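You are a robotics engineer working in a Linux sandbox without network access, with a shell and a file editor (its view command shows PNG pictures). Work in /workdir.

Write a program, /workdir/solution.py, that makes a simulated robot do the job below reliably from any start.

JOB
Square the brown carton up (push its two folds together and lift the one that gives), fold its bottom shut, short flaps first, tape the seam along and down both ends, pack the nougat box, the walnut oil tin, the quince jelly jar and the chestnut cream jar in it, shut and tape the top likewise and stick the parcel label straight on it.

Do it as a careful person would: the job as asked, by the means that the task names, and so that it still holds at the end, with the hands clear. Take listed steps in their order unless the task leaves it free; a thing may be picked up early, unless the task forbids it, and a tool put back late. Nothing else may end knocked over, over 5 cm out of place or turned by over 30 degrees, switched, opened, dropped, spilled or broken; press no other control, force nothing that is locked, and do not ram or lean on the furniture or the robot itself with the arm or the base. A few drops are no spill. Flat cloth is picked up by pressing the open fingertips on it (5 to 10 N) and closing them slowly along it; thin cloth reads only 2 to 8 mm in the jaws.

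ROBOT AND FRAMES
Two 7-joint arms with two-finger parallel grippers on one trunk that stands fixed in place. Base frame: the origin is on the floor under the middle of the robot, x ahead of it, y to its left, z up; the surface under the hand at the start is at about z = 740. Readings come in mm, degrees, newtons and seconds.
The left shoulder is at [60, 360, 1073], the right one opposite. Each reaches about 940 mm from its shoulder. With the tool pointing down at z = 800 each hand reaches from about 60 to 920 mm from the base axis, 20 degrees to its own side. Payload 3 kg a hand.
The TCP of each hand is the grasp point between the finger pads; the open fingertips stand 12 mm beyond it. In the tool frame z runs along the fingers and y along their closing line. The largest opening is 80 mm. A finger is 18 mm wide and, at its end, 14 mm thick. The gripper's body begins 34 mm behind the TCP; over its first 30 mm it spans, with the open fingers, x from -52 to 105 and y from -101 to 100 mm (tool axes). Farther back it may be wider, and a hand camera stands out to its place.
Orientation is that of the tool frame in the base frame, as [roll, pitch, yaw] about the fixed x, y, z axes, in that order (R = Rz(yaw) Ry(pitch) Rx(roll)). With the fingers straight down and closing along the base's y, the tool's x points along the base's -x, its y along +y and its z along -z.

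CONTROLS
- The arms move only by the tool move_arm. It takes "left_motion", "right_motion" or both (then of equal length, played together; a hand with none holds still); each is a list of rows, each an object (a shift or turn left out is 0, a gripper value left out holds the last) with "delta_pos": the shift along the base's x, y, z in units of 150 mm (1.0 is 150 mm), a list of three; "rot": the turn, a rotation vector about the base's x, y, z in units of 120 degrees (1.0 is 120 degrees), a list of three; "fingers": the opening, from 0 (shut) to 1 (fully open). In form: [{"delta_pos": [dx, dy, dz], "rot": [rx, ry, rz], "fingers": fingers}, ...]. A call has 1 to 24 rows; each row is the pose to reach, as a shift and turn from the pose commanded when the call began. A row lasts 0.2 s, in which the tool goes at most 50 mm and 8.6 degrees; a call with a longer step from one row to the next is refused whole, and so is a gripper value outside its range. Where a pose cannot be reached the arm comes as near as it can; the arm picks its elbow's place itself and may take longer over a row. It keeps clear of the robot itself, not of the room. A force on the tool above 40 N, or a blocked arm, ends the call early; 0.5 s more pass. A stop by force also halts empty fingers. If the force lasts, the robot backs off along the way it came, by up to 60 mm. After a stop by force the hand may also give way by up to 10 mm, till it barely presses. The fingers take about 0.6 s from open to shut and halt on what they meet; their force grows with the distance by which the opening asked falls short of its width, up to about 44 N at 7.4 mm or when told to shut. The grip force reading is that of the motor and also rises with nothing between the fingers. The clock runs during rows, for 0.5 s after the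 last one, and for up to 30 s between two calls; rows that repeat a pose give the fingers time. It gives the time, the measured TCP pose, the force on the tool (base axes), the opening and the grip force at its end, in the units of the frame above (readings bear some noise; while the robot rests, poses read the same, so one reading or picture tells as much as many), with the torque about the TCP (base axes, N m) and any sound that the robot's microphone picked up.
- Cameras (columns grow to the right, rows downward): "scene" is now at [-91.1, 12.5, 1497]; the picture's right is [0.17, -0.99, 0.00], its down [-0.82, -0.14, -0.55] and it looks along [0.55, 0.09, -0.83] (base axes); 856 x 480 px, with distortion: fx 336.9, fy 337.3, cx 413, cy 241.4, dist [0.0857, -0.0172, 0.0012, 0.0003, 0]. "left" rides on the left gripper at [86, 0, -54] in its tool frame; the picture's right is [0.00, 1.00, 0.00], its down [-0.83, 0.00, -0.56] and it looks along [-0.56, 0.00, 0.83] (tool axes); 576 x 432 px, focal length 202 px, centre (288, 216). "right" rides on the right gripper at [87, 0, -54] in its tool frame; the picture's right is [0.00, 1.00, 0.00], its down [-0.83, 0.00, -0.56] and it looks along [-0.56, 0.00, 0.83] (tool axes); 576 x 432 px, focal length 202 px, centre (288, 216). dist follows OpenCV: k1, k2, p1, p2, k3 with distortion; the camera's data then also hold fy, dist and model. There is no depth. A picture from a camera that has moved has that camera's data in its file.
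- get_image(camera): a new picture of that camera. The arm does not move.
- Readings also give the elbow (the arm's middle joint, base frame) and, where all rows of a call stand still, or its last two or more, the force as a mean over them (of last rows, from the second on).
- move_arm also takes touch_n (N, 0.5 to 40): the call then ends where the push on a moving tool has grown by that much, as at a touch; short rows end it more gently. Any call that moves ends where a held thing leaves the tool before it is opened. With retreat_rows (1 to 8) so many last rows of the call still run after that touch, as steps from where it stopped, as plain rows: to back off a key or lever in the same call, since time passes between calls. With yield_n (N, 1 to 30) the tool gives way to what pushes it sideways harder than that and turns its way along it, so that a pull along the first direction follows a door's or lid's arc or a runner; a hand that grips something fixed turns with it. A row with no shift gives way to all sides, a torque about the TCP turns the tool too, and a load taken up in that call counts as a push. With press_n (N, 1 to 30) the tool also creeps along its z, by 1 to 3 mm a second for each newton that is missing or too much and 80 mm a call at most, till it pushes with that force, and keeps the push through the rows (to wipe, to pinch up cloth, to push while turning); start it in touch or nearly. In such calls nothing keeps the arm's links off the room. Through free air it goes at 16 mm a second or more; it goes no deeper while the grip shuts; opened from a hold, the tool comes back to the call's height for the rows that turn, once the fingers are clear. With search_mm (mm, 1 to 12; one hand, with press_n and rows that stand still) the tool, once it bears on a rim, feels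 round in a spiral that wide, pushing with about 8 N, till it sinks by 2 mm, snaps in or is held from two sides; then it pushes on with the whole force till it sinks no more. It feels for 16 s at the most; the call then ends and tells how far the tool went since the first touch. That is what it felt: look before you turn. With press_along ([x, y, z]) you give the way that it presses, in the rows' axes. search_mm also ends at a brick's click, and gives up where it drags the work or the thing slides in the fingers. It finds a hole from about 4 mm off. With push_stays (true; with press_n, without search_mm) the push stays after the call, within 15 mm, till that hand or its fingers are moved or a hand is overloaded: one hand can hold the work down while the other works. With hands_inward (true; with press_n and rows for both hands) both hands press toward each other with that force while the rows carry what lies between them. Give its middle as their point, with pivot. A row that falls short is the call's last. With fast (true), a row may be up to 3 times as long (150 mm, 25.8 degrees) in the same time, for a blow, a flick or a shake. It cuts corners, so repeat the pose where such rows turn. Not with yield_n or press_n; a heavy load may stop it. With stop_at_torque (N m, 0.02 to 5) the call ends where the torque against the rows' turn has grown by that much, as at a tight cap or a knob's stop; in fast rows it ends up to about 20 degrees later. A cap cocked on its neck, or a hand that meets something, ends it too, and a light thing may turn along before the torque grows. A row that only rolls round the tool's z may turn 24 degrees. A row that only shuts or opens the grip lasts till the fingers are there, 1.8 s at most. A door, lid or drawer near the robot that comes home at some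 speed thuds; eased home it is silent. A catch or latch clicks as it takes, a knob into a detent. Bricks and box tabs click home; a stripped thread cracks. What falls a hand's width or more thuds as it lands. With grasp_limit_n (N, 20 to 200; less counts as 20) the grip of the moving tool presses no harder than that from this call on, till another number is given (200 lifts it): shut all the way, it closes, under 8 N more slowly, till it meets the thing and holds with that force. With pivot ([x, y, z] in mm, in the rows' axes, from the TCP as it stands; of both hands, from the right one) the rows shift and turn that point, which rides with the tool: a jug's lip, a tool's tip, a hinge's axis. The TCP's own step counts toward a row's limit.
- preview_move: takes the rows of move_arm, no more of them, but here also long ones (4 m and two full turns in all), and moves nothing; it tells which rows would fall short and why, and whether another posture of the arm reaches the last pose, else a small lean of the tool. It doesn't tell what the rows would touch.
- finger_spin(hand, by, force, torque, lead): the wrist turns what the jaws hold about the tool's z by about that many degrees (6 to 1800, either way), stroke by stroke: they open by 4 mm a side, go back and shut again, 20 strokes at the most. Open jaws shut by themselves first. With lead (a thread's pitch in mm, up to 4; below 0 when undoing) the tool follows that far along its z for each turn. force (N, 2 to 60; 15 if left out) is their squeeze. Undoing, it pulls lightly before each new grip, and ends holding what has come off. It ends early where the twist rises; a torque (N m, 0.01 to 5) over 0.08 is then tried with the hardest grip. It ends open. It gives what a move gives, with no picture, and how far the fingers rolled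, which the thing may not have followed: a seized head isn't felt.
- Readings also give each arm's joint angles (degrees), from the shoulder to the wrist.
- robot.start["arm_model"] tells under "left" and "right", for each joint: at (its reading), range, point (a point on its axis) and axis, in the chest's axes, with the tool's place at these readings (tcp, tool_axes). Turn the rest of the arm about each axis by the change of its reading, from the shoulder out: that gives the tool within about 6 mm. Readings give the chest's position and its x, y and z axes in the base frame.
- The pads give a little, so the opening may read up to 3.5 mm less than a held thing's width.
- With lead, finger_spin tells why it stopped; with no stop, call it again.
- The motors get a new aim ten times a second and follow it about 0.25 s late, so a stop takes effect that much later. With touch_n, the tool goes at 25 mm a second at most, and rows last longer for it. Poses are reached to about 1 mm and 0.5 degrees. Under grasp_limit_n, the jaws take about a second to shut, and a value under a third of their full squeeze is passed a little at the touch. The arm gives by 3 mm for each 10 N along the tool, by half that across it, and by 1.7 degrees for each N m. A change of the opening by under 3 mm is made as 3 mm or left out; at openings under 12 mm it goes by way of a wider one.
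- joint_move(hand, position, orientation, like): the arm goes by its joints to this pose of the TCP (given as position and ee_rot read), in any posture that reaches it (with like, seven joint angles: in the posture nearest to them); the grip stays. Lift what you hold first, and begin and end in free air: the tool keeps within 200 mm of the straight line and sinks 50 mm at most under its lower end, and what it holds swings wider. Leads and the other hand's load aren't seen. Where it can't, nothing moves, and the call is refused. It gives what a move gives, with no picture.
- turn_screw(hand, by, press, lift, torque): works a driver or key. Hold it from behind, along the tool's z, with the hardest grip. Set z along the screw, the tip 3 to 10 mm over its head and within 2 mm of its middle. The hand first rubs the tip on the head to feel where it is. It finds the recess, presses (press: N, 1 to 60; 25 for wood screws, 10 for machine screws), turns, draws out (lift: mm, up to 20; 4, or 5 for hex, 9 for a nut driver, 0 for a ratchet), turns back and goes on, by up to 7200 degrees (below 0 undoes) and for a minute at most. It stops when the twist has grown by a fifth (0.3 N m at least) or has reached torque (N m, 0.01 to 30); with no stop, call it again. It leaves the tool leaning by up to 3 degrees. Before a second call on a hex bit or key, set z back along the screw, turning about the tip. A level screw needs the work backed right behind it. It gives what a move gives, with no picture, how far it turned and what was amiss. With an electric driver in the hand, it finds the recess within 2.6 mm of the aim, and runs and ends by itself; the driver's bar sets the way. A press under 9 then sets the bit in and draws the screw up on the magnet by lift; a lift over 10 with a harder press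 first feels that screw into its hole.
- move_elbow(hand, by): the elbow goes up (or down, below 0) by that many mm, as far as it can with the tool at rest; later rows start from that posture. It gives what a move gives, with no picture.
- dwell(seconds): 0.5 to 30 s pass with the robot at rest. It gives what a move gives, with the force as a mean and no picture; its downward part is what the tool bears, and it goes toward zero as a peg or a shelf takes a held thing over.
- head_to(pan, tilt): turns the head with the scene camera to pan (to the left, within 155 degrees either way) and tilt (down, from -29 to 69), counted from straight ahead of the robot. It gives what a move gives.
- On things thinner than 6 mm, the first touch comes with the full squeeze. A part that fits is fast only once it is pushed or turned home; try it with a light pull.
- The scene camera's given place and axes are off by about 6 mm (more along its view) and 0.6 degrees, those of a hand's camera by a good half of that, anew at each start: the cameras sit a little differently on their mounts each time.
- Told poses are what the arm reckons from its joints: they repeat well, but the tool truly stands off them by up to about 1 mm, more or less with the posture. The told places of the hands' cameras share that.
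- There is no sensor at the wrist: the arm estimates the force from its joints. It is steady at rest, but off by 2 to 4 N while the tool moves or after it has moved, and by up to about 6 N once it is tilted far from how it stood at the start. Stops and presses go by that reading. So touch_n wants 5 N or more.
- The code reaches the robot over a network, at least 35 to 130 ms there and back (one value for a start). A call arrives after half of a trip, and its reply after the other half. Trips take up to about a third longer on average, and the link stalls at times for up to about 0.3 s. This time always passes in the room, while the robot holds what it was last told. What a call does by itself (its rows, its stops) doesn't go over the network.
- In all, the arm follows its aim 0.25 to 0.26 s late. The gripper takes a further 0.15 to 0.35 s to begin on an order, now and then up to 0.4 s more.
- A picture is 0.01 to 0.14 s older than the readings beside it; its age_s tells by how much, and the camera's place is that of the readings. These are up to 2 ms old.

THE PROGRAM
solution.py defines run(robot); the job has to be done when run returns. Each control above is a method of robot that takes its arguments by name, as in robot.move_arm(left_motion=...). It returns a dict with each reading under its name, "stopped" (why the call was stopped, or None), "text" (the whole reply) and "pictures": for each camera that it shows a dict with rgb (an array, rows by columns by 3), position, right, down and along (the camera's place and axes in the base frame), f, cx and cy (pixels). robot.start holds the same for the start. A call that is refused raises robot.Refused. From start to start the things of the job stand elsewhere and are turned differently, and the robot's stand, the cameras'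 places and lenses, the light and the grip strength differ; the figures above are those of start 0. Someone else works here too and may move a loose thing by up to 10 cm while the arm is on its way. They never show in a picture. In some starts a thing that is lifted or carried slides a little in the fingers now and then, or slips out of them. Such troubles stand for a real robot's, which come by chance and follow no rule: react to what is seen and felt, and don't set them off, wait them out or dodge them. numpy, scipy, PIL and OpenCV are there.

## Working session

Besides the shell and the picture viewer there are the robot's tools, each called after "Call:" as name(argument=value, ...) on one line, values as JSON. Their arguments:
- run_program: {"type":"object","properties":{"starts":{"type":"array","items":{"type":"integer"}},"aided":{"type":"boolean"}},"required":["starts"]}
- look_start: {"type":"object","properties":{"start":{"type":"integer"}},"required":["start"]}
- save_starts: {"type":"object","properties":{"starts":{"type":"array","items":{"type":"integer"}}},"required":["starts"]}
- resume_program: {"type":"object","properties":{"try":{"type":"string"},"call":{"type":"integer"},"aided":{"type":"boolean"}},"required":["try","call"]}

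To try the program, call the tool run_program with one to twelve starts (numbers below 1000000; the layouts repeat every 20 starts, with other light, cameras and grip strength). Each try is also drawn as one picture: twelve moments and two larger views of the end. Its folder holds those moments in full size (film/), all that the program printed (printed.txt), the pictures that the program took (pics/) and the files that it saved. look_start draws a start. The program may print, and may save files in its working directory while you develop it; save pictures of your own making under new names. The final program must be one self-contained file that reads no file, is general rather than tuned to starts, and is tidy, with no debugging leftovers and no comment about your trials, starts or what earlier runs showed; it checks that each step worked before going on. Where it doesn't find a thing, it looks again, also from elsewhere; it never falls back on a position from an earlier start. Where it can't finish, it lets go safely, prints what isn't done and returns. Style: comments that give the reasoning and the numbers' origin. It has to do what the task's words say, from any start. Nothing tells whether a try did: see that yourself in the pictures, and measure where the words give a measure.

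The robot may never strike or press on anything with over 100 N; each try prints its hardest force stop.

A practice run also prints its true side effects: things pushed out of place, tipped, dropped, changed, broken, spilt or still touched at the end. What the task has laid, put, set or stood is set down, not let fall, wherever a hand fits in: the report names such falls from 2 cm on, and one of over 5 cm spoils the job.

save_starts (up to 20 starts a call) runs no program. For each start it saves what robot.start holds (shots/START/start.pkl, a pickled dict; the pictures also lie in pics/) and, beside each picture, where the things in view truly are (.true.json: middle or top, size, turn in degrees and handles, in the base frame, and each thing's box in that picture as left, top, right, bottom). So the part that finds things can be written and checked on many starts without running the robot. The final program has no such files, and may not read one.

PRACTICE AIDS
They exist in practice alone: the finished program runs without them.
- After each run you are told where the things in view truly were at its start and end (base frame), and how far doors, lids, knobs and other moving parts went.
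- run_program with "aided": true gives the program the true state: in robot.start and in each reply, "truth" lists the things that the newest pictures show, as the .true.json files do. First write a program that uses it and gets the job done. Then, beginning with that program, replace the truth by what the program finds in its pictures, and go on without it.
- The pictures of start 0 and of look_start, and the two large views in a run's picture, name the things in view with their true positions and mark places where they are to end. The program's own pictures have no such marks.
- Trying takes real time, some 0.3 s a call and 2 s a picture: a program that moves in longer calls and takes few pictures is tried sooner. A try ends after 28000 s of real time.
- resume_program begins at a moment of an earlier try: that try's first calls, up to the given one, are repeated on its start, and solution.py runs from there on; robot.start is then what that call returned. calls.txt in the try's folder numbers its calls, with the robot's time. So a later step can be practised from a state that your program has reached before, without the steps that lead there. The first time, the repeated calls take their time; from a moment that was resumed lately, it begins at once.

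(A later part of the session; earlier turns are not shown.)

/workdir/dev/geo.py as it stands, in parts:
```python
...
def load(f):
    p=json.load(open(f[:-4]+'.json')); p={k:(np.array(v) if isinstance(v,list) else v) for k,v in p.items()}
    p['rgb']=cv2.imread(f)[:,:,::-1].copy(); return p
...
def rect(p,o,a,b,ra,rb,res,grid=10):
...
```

```bash
cd /workdir
mkdir -p src; cat > src/a_motion.py <<'E'
import cv2
import numpy as np
from scipy.spatial.transform import Rotation

X, Y, Z = np.eye(3)
HANDS = ('left', 'right')
TABLE = 740.0                    # height of the table top
CLEAR = 1130.0                   # a hand travels at this height: over the open carton (995) and the leaflet (1005)


class Trouble(Exception):
    """A step did not go as planned."""


# ---------------------------------------------------------------------------------------------------- geometry
# A pose is a pair (position in mm, rotation matrix) in the base frame.

def vec(*values):
    return np.array(values, float)


def unit(v):
    return np.asarray(v, float) / np.linalg.norm(v)


def turn(axis, degrees):
    return Rotation.from_rotvec(unit(axis) * np.radians(degrees)).as_matrix()


def sind(degrees):
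    return np.sin(np.radians(degrees))


def cosd(degrees):
    return np.cos(np.radians(degrees))


def frame(z, x):
    """The rotation with this z axis whose x axis is as near to x as can be."""
    z = unit(z)
    x = unit(x - z * (x @ z))
    return np.column_stack([x, np.cross(z, x), z])


def leaning(camera, towards=X, degrees=0):
    """Fingers down with the camera on the given side, then the wrist tipped towards a direction."""
    return turn(np.cross(Z, towards), degrees) @ frame(-Z, camera)


def place(point, R, spot=(0, 0, 12)):
    """The pose that puts a spot of the hand (tool axes; by default the fingertips' end) on a point."""
    return point - R @ vec(*spot), R


def shifted(pose, by):
    return pose[0] + by, pose[1]


def at_height(pose, z):
    return vec(*pose[0][:2], z), pose[1]


def between(a, b, share):
    twist = Rotation.from_matrix(b[1] @ a[1].T).as_rotvec()
    return a[0] + share * (b[0] - a[0]), Rotation.from_rotvec(share * twist).as_matrix() @ a[1]


def subdivide(starts, ways, step, swing):
    """Cuts the hands' ways (equally long lists of poses) into rows of at most step mm and swing degrees."""
    rows, last = {hand: [] for hand in ways}, dict(starts)
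    for poses in zip(*ways.values()):
        count = 1
        for hand, pose in zip(ways, poses):
            angle = np.degrees(Rotation.from_matrix(pose[1] @ last[hand][1].T).magnitude())
            count = max(count, np.linalg.norm(pose[0] - last[hand][0]) / step, angle / swing)
        count = int(np.ceil(count))
        for hand, pose in zip(ways, poses):
            rows[hand] += [between(last[hand], pose, k / count) for k in range(1, count + 1)]
            last[hand] = pose
    return rows


# ------------------------------------------------------------------------------------------------------ motion

class Arm:
    """Kinematics of one arm, for many postures at once."""

    # Balls along the links, as (joint whose point starts the link, joint that ends it, radius); 7 is the TCP.
    LINKS = ((0, 2, 70), (3, 4, 62), (4, 6, 55), (6, 7, 45))

    def __init__(self, start, hand):
        model, chest = start['arm_model'][hand], vec(*start['chest position'])
        self.at, self.limits = np.radians(model['at']), np.radians(model['range'])
        self.points, self.tcp = np.array(model['point']) + chest, np.array(model['tcp']) + chest
        self.axes = np.array([unit(axis) for axis in model['axis']])
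        self.tool = np.array(model['tool_axes']).T
        self.side = 1 if hand == 'left' else -1

    def forward(self, q):
        """Joint points followed by the TCP, joint axes and tool rotation for each posture."""
        R, t = np.tile(np.eye(3), (len(q), 1, 1)), np.zeros((len(q), 3))
        points, axes = [], []
        for i in range(7):
            points.append(R @ self.points[i] + t)
            axes.append(R @ self.axes[i])
            R = R @ Rotation.from_rotvec((q[:, i] - self.at[i])[:, None] * self.axes[i]).as_matrix()
            t = points[-1] - R @ self.points[i]
        return np.stack(points + [R @ self.tcp + t], 1), np.stack(axes, 1), R @ self.tool

    def solve(self, q, pose, rounds):
        """Least joint motion to a pose, which is how the arm itself follows rows. Gives the miss in mm too."""
        for _ in range(rounds + 1):
            points, axes, tool = self.forward(q)
            twist = Rotation.from_matrix(pose[1] @ tool.transpose(0, 2, 1)).as_rotvec()
            error = np.c_[(pose[0] - points[:, 7]) / 300, twist]
            J = np.concatenate([np.cross(axes, points[:, 7:] - points[:, :7]) / 300, axes], 2)
            step = (J @ np.linalg.solve(J.transpose(0, 2, 1) @ J + 1e-4 * np.eye(6), error[..., None]))[..., 0]
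            step *= np.minimum(1, 0.4 / (np.abs(step).max(1, keepdims=True) + 1e-9))
            q = np.clip(q + step, *self.limits.T)
        return q, 300 * np.linalg.norm(error, axis=1)

    def balls(self, q):
        """Centres and radii of balls that cover the links and the hand's body."""
        points, _, tool = self.forward(q)
        centres = [points[:, a] + s * (points[:, b] - points[:, a]) * (0.65 if b == 7 else 1)
                   for a, b, _ in self.LINKS for s in (0, 0.25, 0.5, 0.75, 1)]
        centres += [points[:, 7] + tool @ vec(0, y, -65) for y in (-70, -35, 35, 70)]
        return np.stack(centres, 1), np.r_[np.repeat([r for _, _, r in self.LINKS], 5), [34] * 4]

    def ease(self, q, other):
        """How comfortable postures are, in degrees from the nearest joint limit; 3 mm of room count as one."""
        margin = np.degrees(np.minimum(q - self.limits[:, 0], self.limits[:, 1] - q))
        margin[:, 3] += 8                                   # the elbow moves little near its limits
        centres, radii = self.balls(q)
        base = self.points[0]
        column = np.linalg.norm(centres[:, 8:] - np.minimum(base, base + Z * (centres[:, 8:, 2:] - base[2])), axis=2)
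        room = [(column - radii[8:] - 75).min(1),           # own base
                (centres[:, :9, 2] - radii[:9]).min(1) - 930,      # elbow and forearm over the carton
                (centres[:, 9:15, 2] - radii[9:15]).min(1) - 815]  # wrist over the goods
        if other is not None:
            gaps = np.linalg.norm(centres[:, :, None] - other[0], axis=3) - radii[:, None] - other[1]
            room.append(gaps[:, :19].min((1, 2)) + 15)
        return np.minimum(margin.min(1), np.min(room, 0) / 3)

    def follow(self, q, rows, others):
        """The least ease of each start posture along the rows, and the postures on the way."""
        worst, trail = np.full(len(q), np.inf), []
        for pose, other in zip(rows, others):
            before = q
            q, miss = self.solve(q, pose, 2)
            jump = np.degrees(np.abs(q - before).max(1)) * bool(trail)      # large near a singular posture
            worst = np.minimum.reduce([worst, self.ease(q, other), 40 - 20 * miss, 55 - jump])
            trail.append(q)
        return worst, np.stack(trail, 1)

    def postures(self, pose, now):
        """Many different postures that reach a pose."""
        seeds = np.random.default_rng(0).uniform(*self.limits.T, (300, 7))
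        seeds[:, :3] *= (0.6, 0.7, 0.7)                     # the arm stays turned to the front, elbow on top
        q, miss = self.solve(np.vstack([now, seeds]), pose, 30)
        q = q[miss < 0.5]
        return q[np.unique(np.round(q / 0.2), axis=0, return_index=True)[1]]


class Rig:
    """Both arms, moved by absolute poses."""

    def __init__(self, robot):
        self.robot, self.reply = robot, robot.start
        self.arms = {hand: Arm(robot.start, hand) for hand in HANDS}
        self.aim = {hand: self.pose(hand) for hand in HANDS}          # rows count from the commanded pose

    def pose(self, hand):
        angles = self.reply[hand + '_ee_rot']
        return vec(*self.reply[hand + '_position']), Rotation.from_euler('xyz', angles, degrees=True).as_matrix()

    def force(self, hand):
        return vec(*self.reply[hand + '_ft_force'])

    def width(self, hand):
        return self.reply[hand + '_gripper_width']

    def joints(self, hand):
        return np.radians([self.reply[hand + '_joint angles']])

    def move(self, step=45, swing=8, fingers=None, **given):
        """Moves one or both hands through poses (left=, right=: a pose or a list); step is in mm per 0.2 s.

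        Further arguments go to move_arm. Gives True if touch_n ended the move; any other stop is Trouble.
        """
        ways = {hand: given.pop(hand) for hand in HANDS if hand in given}
        ways = {hand: way if isinstance(way, list) else [way] for hand, way in ways.items()}
        rows = subdivide(self.aim, ways, step, swing)
        for first in range(0, len(rows[next(iter(rows))]), 24):
            motion = {}
            for hand, poses in rows.items():
                p0, R0 = self.aim[hand]
                opening = {} if fingers is None else {'fingers': fingers / 80}
                motion[hand + '_motion'] = [
                    {'delta_pos': list((p - p0) / 150),
                     'rot': list(Rotation.from_matrix(R @ R0.T).as_rotvec(degrees=True) / 120), **opening}
                    for p, R in poses[first:first + 24]]
            self.reply = self.robot.move_arm(**motion, **given)
            stop = self.reply['stopped'] or next((line for line in self.reply['text'].split('\n')
                                                  if 'out of reach' in line), None)
            for hand, poses in rows.items():
                self.aim[hand] = self.pose(hand) if stop else poses[first:first + 24][-1]
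            if stop and 'touch_n' in given and 'changed' in stop:
                return True
            if stop:
                raise Trouble(stop)
        return False

    def grip(self, hand, opening, **options):
        self.reply = self.robot.move_arm(**{hand + '_motion': [{'fingers': opening / 80}]}, **options)
        return self.width(hand)

    def rise(self, *hands):
        """Straight up to the travelling height."""
        ways = {hand: at_height(self.aim[hand], CLEAR) for hand in hands if self.aim[hand][0][2] < CLEAR - 1}
        if ways:
            self.move(**ways)

    def plan(self, hand, way, other):
        """The best posture at a way's first pose for following all of it: (ease, posture, postures on the way)."""
        arm, now = self.arms[hand], self.joints(hand)
        q = arm.postures(way[0], now)
        if not len(q):
            return -np.inf, None, None
        ease, trail = arm.follow(q, way, other)
        best = np.argmax(np.minimum(ease, 25) - 2 * np.abs(q - now).max(1) - np.abs(q - now).sum(1) / 2)
        return ease[best], q[best], trail[best]

    def prepare(self, fingers=None, **ways):
        """Brings the hands over the start of their ways, in postures from which the whole ways can be followed."""
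        self.rise(*ways)
        starts = {hand: at_height(way[0], max(CLEAR, way[0][0][2])) for hand, way in ways.items()}
        rows = subdivide(starts, {hand: [starts[hand]] + way for hand, way in ways.items()}, 60, 12)
        chosen, trails = {}, {}
        for hand in sorted(ways, reverse=True):             # the right arm is the more cramped: it chooses first
            partner = HANDS[hand == 'left']
            if partner in ways and partner not in trails:
                other = [None] * len(rows[hand])
            else:
                centres, radii = self.arms[partner].balls(trails.get(partner, self.joints(partner)))
                other = [(centres[min(k, len(centres) - 1)], radii) for k in range(len(rows[hand]))]
            ease, chosen[hand], trails[hand] = self.plan(hand, rows[hand], other)
            note('plan', hand, round(ease), None if chosen[hand] is None else np.degrees(chosen[hand]).round())
            if ease < -5:
                raise Trouble(f'the {hand} arm has no posture for this step')
        for hand in ways:
            self.swing_to(hand, starts[hand], chosen[hand])
        if fingers is not None:
            self.move(fingers=fingers, **starts)

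    def swing_to(self, hand, pose, q):
        """By the joints to a posture."""
        angles = Rotation.from_matrix(pose[1]).as_euler('xyz', degrees=True)
        self.reply = self.robot.joint_move(hand=hand, position=list(pose[0]), orientation=list(angles),
                                           like=list(np.degrees(q)))
        note('swing', hand, np.round(self.reply[hand + '_joint angles']), self.reply['stopped'])
        self.aim[hand] = pose
        if self.reply['stopped']:
            self.aim[hand] = self.pose(hand)
            raise Trouble(self.reply['stopped'])

    def picture(self, camera):
        self.seen = self.robot.get_image(camera=camera)
        return self.seen['pictures'][camera]

E
cat > dev/aid.py <<'E'
# ---- development aids
import pickle, time, traceback, warnings
warnings.filterwarnings('ignore')
np.set_printoptions(precision=1,suppress=True,linewidth=160)
LOG=open('log.txt','w')
def note(*a):
    print(*a,file=LOG); LOG.flush()
def truth(rep):
    t=rep.get('truth') or []
    if isinstance(t,dict): t=t['things']
    return {x['name']:x for x in t}
def th(b):
    T=truth(b.reply)
    for n in('left','right'):
        if 'brown carton %s wall'%n in T: return T['brown carton %s wall'%n]['now']
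    return 180-T['brown carton back wall']['now'] if 'brown carton back wall' in T else -1
def flaps(b):
    T=truth(b.reply); return ' / '.join(' '.join('%s%.0f'%(s[0],T['brown carton %s %s flap'%(s,end)]['now']) for s in('left','right','front','back') if 'brown carton %s %s flap'%(s,end) in T) for end in('bottom','top'))
def true_box(b):
    T=truth(b.reply); g=lambda n:T.get('brown carton '+n)
    l,r,k,f=g('left wall'),g('right wall'),g('back wall'),T.get('brown carton')
    if f and k: return (vec(*f['centre'])+k['centre'])/2
    if l and r: return (vec(*l['centre'])+r['centre'])/2
def tr(b,tag=''):
    f=truth(b.reply).get('brown carton'); l=b.reply
    snd=[k for k in l['text'].split('\n') if 'ound' in k or 'hear' in k]
    note('%s #%d th%.0f'%(tag,getattr(b.robot,'n',0),th(b)),flaps(b),true_box(b),(f['yaw'],f['tilt']) if f else '','L',b.force('left').round(),'R',b.force('right').round(),*snd)
class Counted:
    def __init__(s,r,n=0): s.r=r; s.n=n; s.start=r.start; s.Refused=r.Refused
    def __getattr__(s,k):
        def f(**kw):
            out=getattr(s.r,k)(**kw); s.n+=1; return out
        return f
def look(cam,target,up=-X):
    Rt=frame(target-cam,up)@frame(vec(-.5626,0,.8268),X).T
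    return cam-Rt@vec(86,0,-54),Rt
E
cat > dev/f1.py <<'E'
def run(robot):
    b=Rig(Counted(robot))
    P=vec(500,-150,1050)
    t=time.time()
    L=look(vec(500,170,1120),P+Z*70,-Z)
    b.prepare(right=[(P,frame(-Z,-X))],fingers=80); b.prepare(left=[L]); b.move(left=L,right=(P,frame(-Z,-X)))
    note(time.time()-t)
    b.picture('left'); pickle.dump(b.pose('right'),open('p1.pkl','wb'))
    b.move(right=(P,frame(-Z,-Y))); b.picture('left'); pickle.dump(b.pose('right'),open('p2.pkl','wb'))
    b.grip('right',0); b.picture('left'); pickle.dump(b.pose('right'),open('p3.pkl','wb'))
E
dev/mk src/a_motion.py dev/aid.py dev/f1.py
```

```text
(no output)
```

Call:
run_program(starts=[6], aided=true)

```text
start 6: the program ran to its end; ended at 15 s after 11 calls; force stops 0; side effects: none; picture: runs/030_start6/film.png
truly, at the start (base frame, mm): brown carton middle [485.0, -125.0, 742.0], turned -90.0 degrees; nougat box middle [549.0, 222.0, 757.0], turned -14.0 degrees; brown carton inside top [440.0, -125.0, 818.0], turned -90.0 degrees; walnut oil tin middle [487.0, 105.0, 773.0], turned -118.0 degrees; quince jelly jar middle [373.0, 29.0, 771.0], turned -16.0 degrees; chestnut cream jar middle [436.0, 193.0, 771.0], turned 61.0 degrees; parcel label middle [593.0, 110.0, 815.0], turned -90.0 degrees; brown carton back top flap middle [574.0, -275.0, 751.0], turned to 0.0 degrees (shut 90.0, open 0.0); brown carton back wall middle [485.0, -275.0, 751.0], turned to 178.0 degrees (shut 90.0, open 0.0); label feeder middle [631.0, 110.0, 777.0], turned -90.0 degrees; leaflet middle [834.0, -200.0, 873.0], turned -90.0 degrees; brown carton front top flap middle [574.0, -125.0, 742.0], turned to 0.0 degrees (shut 90.0, open 0.0); brown carton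 left top flap middle [570.0, -90.0, 748.0], turned to 0.0 degrees (shut 90.0, open 0.0); brown carton back bottom flap middle [396.0, -275.0, 751.0], turned to 0.0 degrees (shut 90.0, open 0.0); brown carton left wall middle [485.0, -90.0, 748.0], turned to 2.0 degrees (shut 90.0, open 0.0); red tape gun middle [514.0, -526.0, 769.0], turned 10.0 degrees
truly, at the end (base frame, mm): nougat box middle [549.0, 222.0, 757.0], turned -14.0 degrees; brown carton inside top [440.0, -125.0, 818.0], turned -90.0 degrees; walnut oil tin middle [487.0, 105.0, 773.0], turned -118.0 degrees; quince jelly jar middle [373.0, 29.0, 771.0], turned -16.0 degrees; chestnut cream jar middle [436.0, 193.0, 771.0], turned 61.0 degrees; parcel label middle [593.0, 110.0, 815.0], turned -90.0 degrees; brown carton left wall middle [485.0, -90.0, 748.0], turned to 2.0 degrees (shut 90.0, open 0.0); brown carton left top flap middle [570.0, -90.0, 748.0], turned to 0.0 degrees (shut 90.0, open 0.0); brown carton front top flap middle [574.0, -125.0, 742.0], turned to 0.0 degrees (shut 90.0, open 0.0); brown carton left bottom flap middle [400.0, -90.0, 748.0], turned to 0.0 degrees (shut 90.0, open 0.0); brown carton back wall middle [485.0, -275.0, 751.0], turned to 178.0 degrees (shut 90.0, open 0.0); brown carton front bottom flap middle [396.0, -125.0, 742.0], turned to 0.0 degrees (shut 90.0, open 0.0); brown carton back top flap middle [574.0, -275.0, 751.0], turned to 0.0 degrees (shut 90.0, open 0.0); brown carton back bottom flap middle [396.0, -275.0, 751.0], turned to 0.0 degrees (shut 90.0, open 0.0); label feeder middle [631.0, 110.0, 777.0], turned -90.0 degrees; leaflet middle [834.0, -200.0, 873.0], turned -90.0 degrees
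truly, parts that move: brown carton back top flap turns from 90 (shut) to 0 (open) degrees: 0 at the start, 0 to 0 on the way, 0 at the end; brown carton back wall turns from 90 (shut) to 0 (open) degrees: 178 at the start, 178 to 178 on the way, 178 at the end; brown carton front top flap turns from 90 (shut) to 0 (open) degrees: 0 at the start, 0 to 0 on the way, 0 at the end; brown carton left top flap turns from 90 (shut) to 0 (open) degrees: 0 at the start, 0 to 0 on the way, 0 at the end; brown carton back bottom flap turns from 90 (shut) to 0 (open) degrees: 0 at the start, 0 to 0 on the way, 0 at the end; brown carton left wall turns from 90 (shut) to 0 (open) degrees: 2 at the start, 2 to 2 on the way, 2 at the end; brown carton left bottom flap turns from 90 (shut) to 0 (open) degrees: 0 at the start, 0 to 0 on the way, 0 at the end; brown carton front bottom flap turns from 90 (shut) to 0 (open) degrees: 0 at the start, 0 to 0 on the way, 0 at the end
```

```bash
cd /workdir; dev/lg; R=$(ls -d runs/*|tail -1); python3 - <<E
import sys,glob,pickle,cv2,numpy as np; sys.path.insert(0,'dev')
from geo import *
fs=sorted(glob.glob('$R/pics/*_left.png'))[1:]; ims=[]
for k,f in enumerate(fs):
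    p,Rm=pickle.load(open('$R/p%d.pkl'%(k+1),'rb'))
    ims.append(rect(load(f),p,Rm[:,0] if k==0 else Rm[:,1],-Rm[:,2],(-120,130),(-20,200),2.4,20))
cv2.imwrite('v/a.jpg',np.hstack(ims))
E
```

```text
runs/030_start6
plan right 24 [ 12. -13.  12. 124.   3.  69.  23.]
swing right [ 12. -13.  12. 124.   3.  69.  23.] None
plan left 24 [  14.  -15.    5.  132.   66.   61. -105.]
swing left [  15.  -15.    4.  132.   65.   61. -105.] None
7.833263158798218
11 14.7 s get_image
```

View /workdir/v/a.jpg

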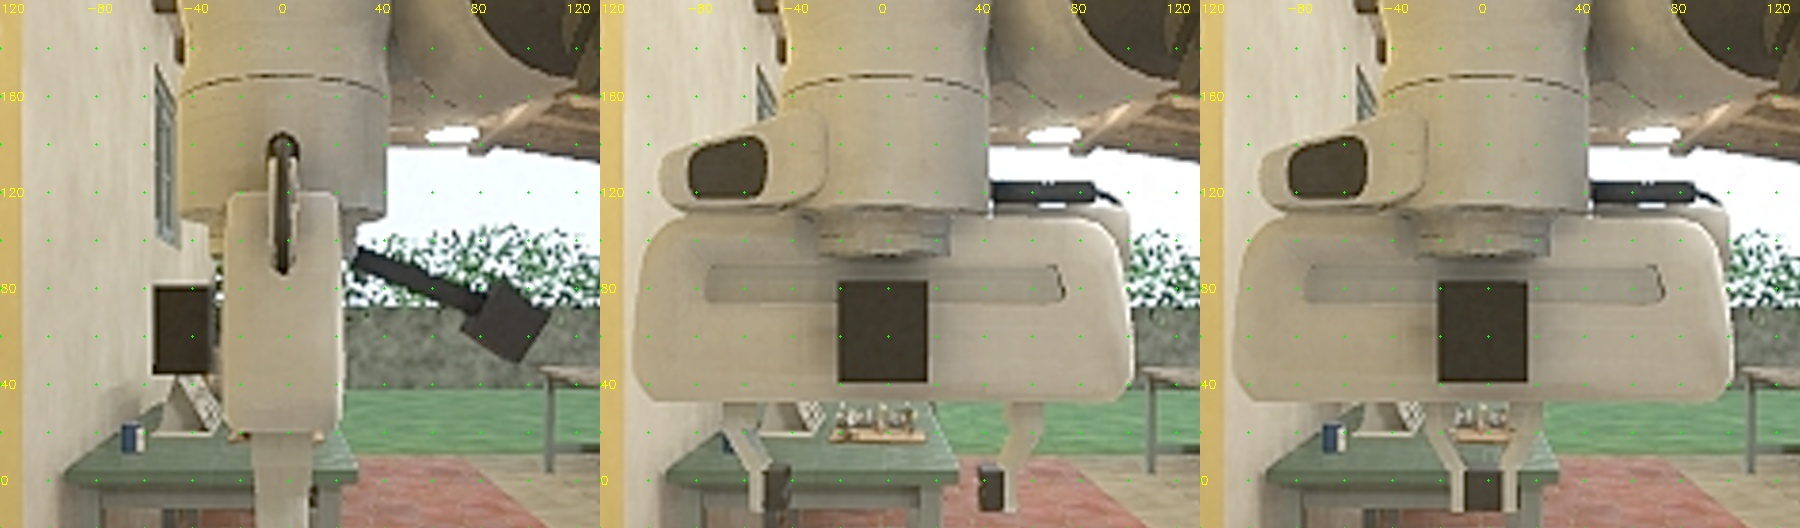

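```bash
cd /workdir && ls && cat src/a_motion.py
```

```text
__pycache__
dev
pics
runs
shots
solution.py
src
start0
v
import cv2
import numpy as np
from scipy.spatial.transform import Rotation

X, Y, Z = np.eye(3)
HANDS = ('left', 'right')
TABLE = 740.0                    # height of the table top
CLEAR = 1130.0                   # a hand travels at this height: over the open carton (995) and the leaflet (1005)


class Trouble(Exception):
    """A step did not go as planned."""


# ---------------------------------------------------------------------------------------------------- geometry
# A pose is a pair (position in mm, rotation matrix) in the base frame.

def vec(*values):
    return np.array(values, float)


def unit(v):
    return np.asarray(v, float) / np.linalg.norm(v)


def turn(axis, degrees):
    return Rotation.from_rotvec(unit(axis) * np.radians(degrees)).as_matrix()


def sind(degrees):
    return np.sin(np.radians(degrees))


def cosd(degrees):
    return np.cos(np.radians(degrees))


def frame(z, x):
    """The rotation with this z axis whose x axis is as near to x as can be."""
    z = unit(z)
    x = unit(x - z * (x @ z))
    return np.column_stack([x, np.cross(z, x), z])


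def leaning(camera, towards=X, degrees=0):
    """Fingers down with the camera on the given side, then the wrist tipped towards a direction."""
    return turn(np.cross(Z, towards), degrees) @ frame(-Z, camera)


def place(point, R, spot=(0, 0, 12)):
    """The pose that puts a spot of the hand (tool axes; by default the fingertips' end) on a point."""
    return point - R @ vec(*spot), R


def shifted(pose, by):
    return pose[0] + by, pose[1]


def at_height(pose, z):
    return vec(*pose[0][:2], z), pose[1]


def between(a, b, share):
    twist = Rotation.from_matrix(b[1] @ a[1].T).as_rotvec()
    return a[0] + share * (b[0] - a[0]), Rotation.from_rotvec(share * twist).as_matrix() @ a[1]


def subdivide(starts, ways, step, swing):
    """Cuts the hands' ways (equally long lists of poses) into rows of at most step mm and swing degrees."""
    rows, last = {hand: [] for hand in ways}, dict(starts)
    for poses in zip(*ways.values()):
        count = 1
        for hand, pose in zip(ways, poses):
            angle = np.degrees(Rotation.from_matrix(pose[1] @ last[hand][1].T).magnitude())
            count = max(count, np.linalg.norm(pose[0] - last[hand][0]) / step, angle / swing)
        count = int(np.ceil(count))
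        for hand, pose in zip(ways, poses):
            rows[hand] += [between(last[hand], pose, k / count) for k in range(1, count + 1)]
            last[hand] = pose
    return rows


# ------------------------------------------------------------------------------------------------------ motion

class Arm:
    """Kinematics of one arm, for many postures at once."""

    # Balls along the links, as (joint whose point starts the link, joint that ends it, radius); 7 is the TCP.
    LINKS = ((0, 2, 70), (3, 4, 62), (4, 6, 55), (6, 7, 45))

    def __init__(self, start, hand):
        model, chest = start['arm_model'][hand], vec(*start['chest position'])
        self.at, self.limits = np.radians(model['at']), np.radians(model['range'])
        self.points, self.tcp = np.array(model['point']) + chest, np.array(model['tcp']) + chest
        self.axes = np.array([unit(axis) for axis in model['axis']])
        self.tool = np.array(model['tool_axes']).T
        self.side = 1 if hand == 'left' else -1

    def forward(self, q):
        """Joint points followed by the TCP, joint axes and tool rotation for each posture."""
        R, t = np.tile(np.eye(3), (len(q), 1, 1)), np.zeros((len(q), 3))
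        points, axes = [], []
        for i in range(7):
            points.append(R @ self.points[i] + t)
            axes.append(R @ self.axes[i])
            R = R @ Rotation.from_rotvec((q[:, i] - self.at[i])[:, None] * self.axes[i]).as_matrix()
            t = points[-1] - R @ self.points[i]
        return np.stack(points + [R @ self.tcp + t], 1), np.stack(axes, 1), R @ self.tool

    def solve(self, q, pose, rounds):
        """Least joint motion to a pose, which is how the arm itself follows rows. Gives the miss in mm too."""
        for _ in range(rounds + 1):
            points, axes, tool = self.forward(q)
            twist = Rotation.from_matrix(pose[1] @ tool.transpose(0, 2, 1)).as_rotvec()
            error = np.c_[(pose[0] - points[:, 7]) / 300, twist]
            J = np.concatenate([np.cross(axes, points[:, 7:] - points[:, :7]) / 300, axes], 2)
            step = (J @ np.linalg.solve(J.transpose(0, 2, 1) @ J + 1e-4 * np.eye(6), error[..., None]))[..., 0]
            step *= np.minimum(1, 0.4 / (np.abs(step).max(1, keepdims=True) + 1e-9))
            q = np.clip(q + step, *self.limits.T)
        return q, 300 * np.linalg.norm(error, axis=1)

    def balls(self, q):
        """Centres and radii of balls that cover the links and the hand's body."""
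        points, _, tool = self.forward(q)
        centres = [points[:, a] + s * (points[:, b] - points[:, a]) * (0.65 if b == 7 else 1)
                   for a, b, _ in self.LINKS for s in (0, 0.25, 0.5, 0.75, 1)]
        centres += [points[:, 7] + tool @ vec(0, y, -65) for y in (-70, -35, 35, 70)]
        return np.stack(centres, 1), np.r_[np.repeat([r for _, _, r in self.LINKS], 5), [34] * 4]

    def ease(self, q, other):
        """How comfortable postures are, in degrees from the nearest joint limit; 3 mm of room count as one."""
        margin = np.degrees(np.minimum(q - self.limits[:, 0], self.limits[:, 1] - q))
        margin[:, 3] += 8                                   # the elbow moves little near its limits
        centres, radii = self.balls(q)
        base = self.points[0]
        column = np.linalg.norm(centres[:, 8:] - np.minimum(base, base + Z * (centres[:, 8:, 2:] - base[2])), axis=2)
        room = [(column - radii[8:] - 75).min(1),           # own base
                (centres[:, :9, 2] - radii[:9]).min(1) - 930,      # elbow and forearm over the carton
                (centres[:, 9:15, 2] - radii[9:15]).min(1) - 815]  # wrist over the goods
        if other is not None:
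            gaps = np.linalg.norm(centres[:, :, None] - other[0], axis=3) - radii[:, None] - other[1]
            room.append(gaps[:, :19].min((1, 2)) + 15)
        return np.minimum(margin.min(1), np.min(room, 0) / 3)

    def follow(self, q, rows, others):
        """The least ease of each start posture along the rows, and the postures on the way."""
        worst, trail = np.full(len(q), np.inf), []
        for pose, other in zip(rows, others):
            before = q
            q, miss = self.solve(q, pose, 2)
            jump = np.degrees(np.abs(q - before).max(1)) * bool(trail)      # large near a singular posture
            worst = np.minimum.reduce([worst, self.ease(q, other), 40 - 20 * miss, 55 - jump])
            trail.append(q)
        return worst, np.stack(trail, 1)

    def postures(self, pose, now):
        """Many different postures that reach a pose."""
        seeds = np.random.default_rng(0).uniform(*self.limits.T, (300, 7))
        seeds[:, :3] *= (0.6, 0.7, 0.7)                     # the arm stays turned to the front, elbow on top
        q, miss = self.solve(np.vstack([now, seeds]), pose, 30)
        q = q[miss < 0.5]
        return q[np.unique(np.round(q / 0.2), axis=0, return_index=True)[1]]


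class Rig:
    """Both arms, moved by absolute poses."""

    def __init__(self, robot):
        self.robot, self.reply = robot, robot.start
        self.arms = {hand: Arm(robot.start, hand) for hand in HANDS}
        self.aim = {hand: self.pose(hand) for hand in HANDS}          # rows count from the commanded pose

    def pose(self, hand):
        angles = self.reply[hand + '_ee_rot']
        return vec(*self.reply[hand + '_position']), Rotation.from_euler('xyz', angles, degrees=True).as_matrix()

    def force(self, hand):
        return vec(*self.reply[hand + '_ft_force'])

    def width(self, hand):
        return self.reply[hand + '_gripper_width']

    def joints(self, hand):
        return np.radians([self.reply[hand + '_joint angles']])

    def move(self, step=45, swing=8, fingers=None, **given):
        """Moves one or both hands through poses (left=, right=: a pose or a list); step is in mm per 0.2 s.

        Further arguments go to move_arm. Gives True if touch_n ended the move; any other stop is Trouble.
        """
        ways = {hand: given.pop(hand) for hand in HANDS if hand in given}
        ways = {hand: way if isinstance(way, list) else [way] for hand, way in ways.items()}
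        rows = subdivide(self.aim, ways, step, swing)
        for first in range(0, len(rows[next(iter(rows))]), 24):
            motion = {}
            for hand, poses in rows.items():
                p0, R0 = self.aim[hand]
                opening = {} if fingers is None else {'fingers': fingers / 80}
                motion[hand + '_motion'] = [
                    {'delta_pos': list((p - p0) / 150),
                     'rot': list(Rotation.from_matrix(R @ R0.T).as_rotvec(degrees=True) / 120), **opening}
                    for p, R in poses[first:first + 24]]
            self.reply = self.robot.move_arm(**motion, **given)
            stop = self.reply['stopped'] or next((line for line in self.reply['text'].split('\n')
                                                  if 'out of reach' in line), None)
            for hand, poses in rows.items():
                self.aim[hand] = self.pose(hand) if stop else poses[first:first + 24][-1]
            if stop and 'touch_n' in given and 'changed' in stop:
                return True
            if stop:
                raise Trouble(stop)
        return False

    def grip(self, hand, opening, **options):
        self.reply = self.robot.move_arm(**{hand + '_motion': [{'fingers': opening / 80}]}, **options)
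        return self.width(hand)

    def rise(self, *hands):
        """Straight up to the travelling height."""
        ways = {hand: at_height(self.aim[hand], CLEAR) for hand in hands if self.aim[hand][0][2] < CLEAR - 1}
        if ways:
            self.move(**ways)

    def plan(self, hand, way, other):
        """The best posture at a way's first pose for following all of it: (ease, posture, postures on the way)."""
        arm, now = self.arms[hand], self.joints(hand)
        q = arm.postures(way[0], now)
        if not len(q):
            return -np.inf, None, None
        ease, trail = arm.follow(q, way, other)
        best = np.argmax(np.minimum(ease, 25) - 2 * np.abs(q - now).max(1) - np.abs(q - now).sum(1) / 2)
        return ease[best], q[best], trail[best]

    def prepare(self, fingers=None, **ways):
        """Brings the hands over the start of their ways, in postures from which the whole ways can be followed."""
        self.rise(*ways)
        starts = {hand: at_height(way[0], max(CLEAR, way[0][0][2])) for hand, way in ways.items()}
        rows = subdivide(starts, {hand: [starts[hand]] + way for hand, way in ways.items()}, 60, 12)
        chosen, trails = {}, {}
        for hand in sorted(ways, reverse=True):             # the right arm is the more cramped: it chooses first
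            partner = HANDS[hand == 'left']
            if partner in ways and partner not in trails:
                other = [None] * len(rows[hand])
            else:
                centres, radii = self.arms[partner].balls(trails.get(partner, self.joints(partner)))
                other = [(centres[min(k, len(centres) - 1)], radii) for k in range(len(rows[hand]))]
            ease, chosen[hand], trails[hand] = self.plan(hand, rows[hand], other)
            note('plan', hand, round(ease), None if chosen[hand] is None else np.degrees(chosen[hand]).round())
            if ease < -5:
                raise Trouble(f'the {hand} arm has no posture for this step')
        for hand in ways:
            self.swing_to(hand, starts[hand], chosen[hand])
        if fingers is not None:
            self.move(fingers=fingers, **starts)

    def swing_to(self, hand, pose, q):
        """By the joints to a posture."""
        angles = Rotation.from_matrix(pose[1]).as_euler('xyz', degrees=True)
        self.reply = self.robot.joint_move(hand=hand, position=list(pose[0]), orientation=list(angles),
                                           like=list(np.degrees(q)))
        note('swing', hand, np.round(self.reply[hand + '_joint angles']), self.reply['stopped'])
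        self.aim[hand] = pose
        if self.reply['stopped']:
            self.aim[hand] = self.pose(hand)
            raise Trouble(self.reply['stopped'])

    def picture(self, camera):
        self.seen = self.robot.get_image(camera=camera)
        return self.seen['pictures'][camera]
```

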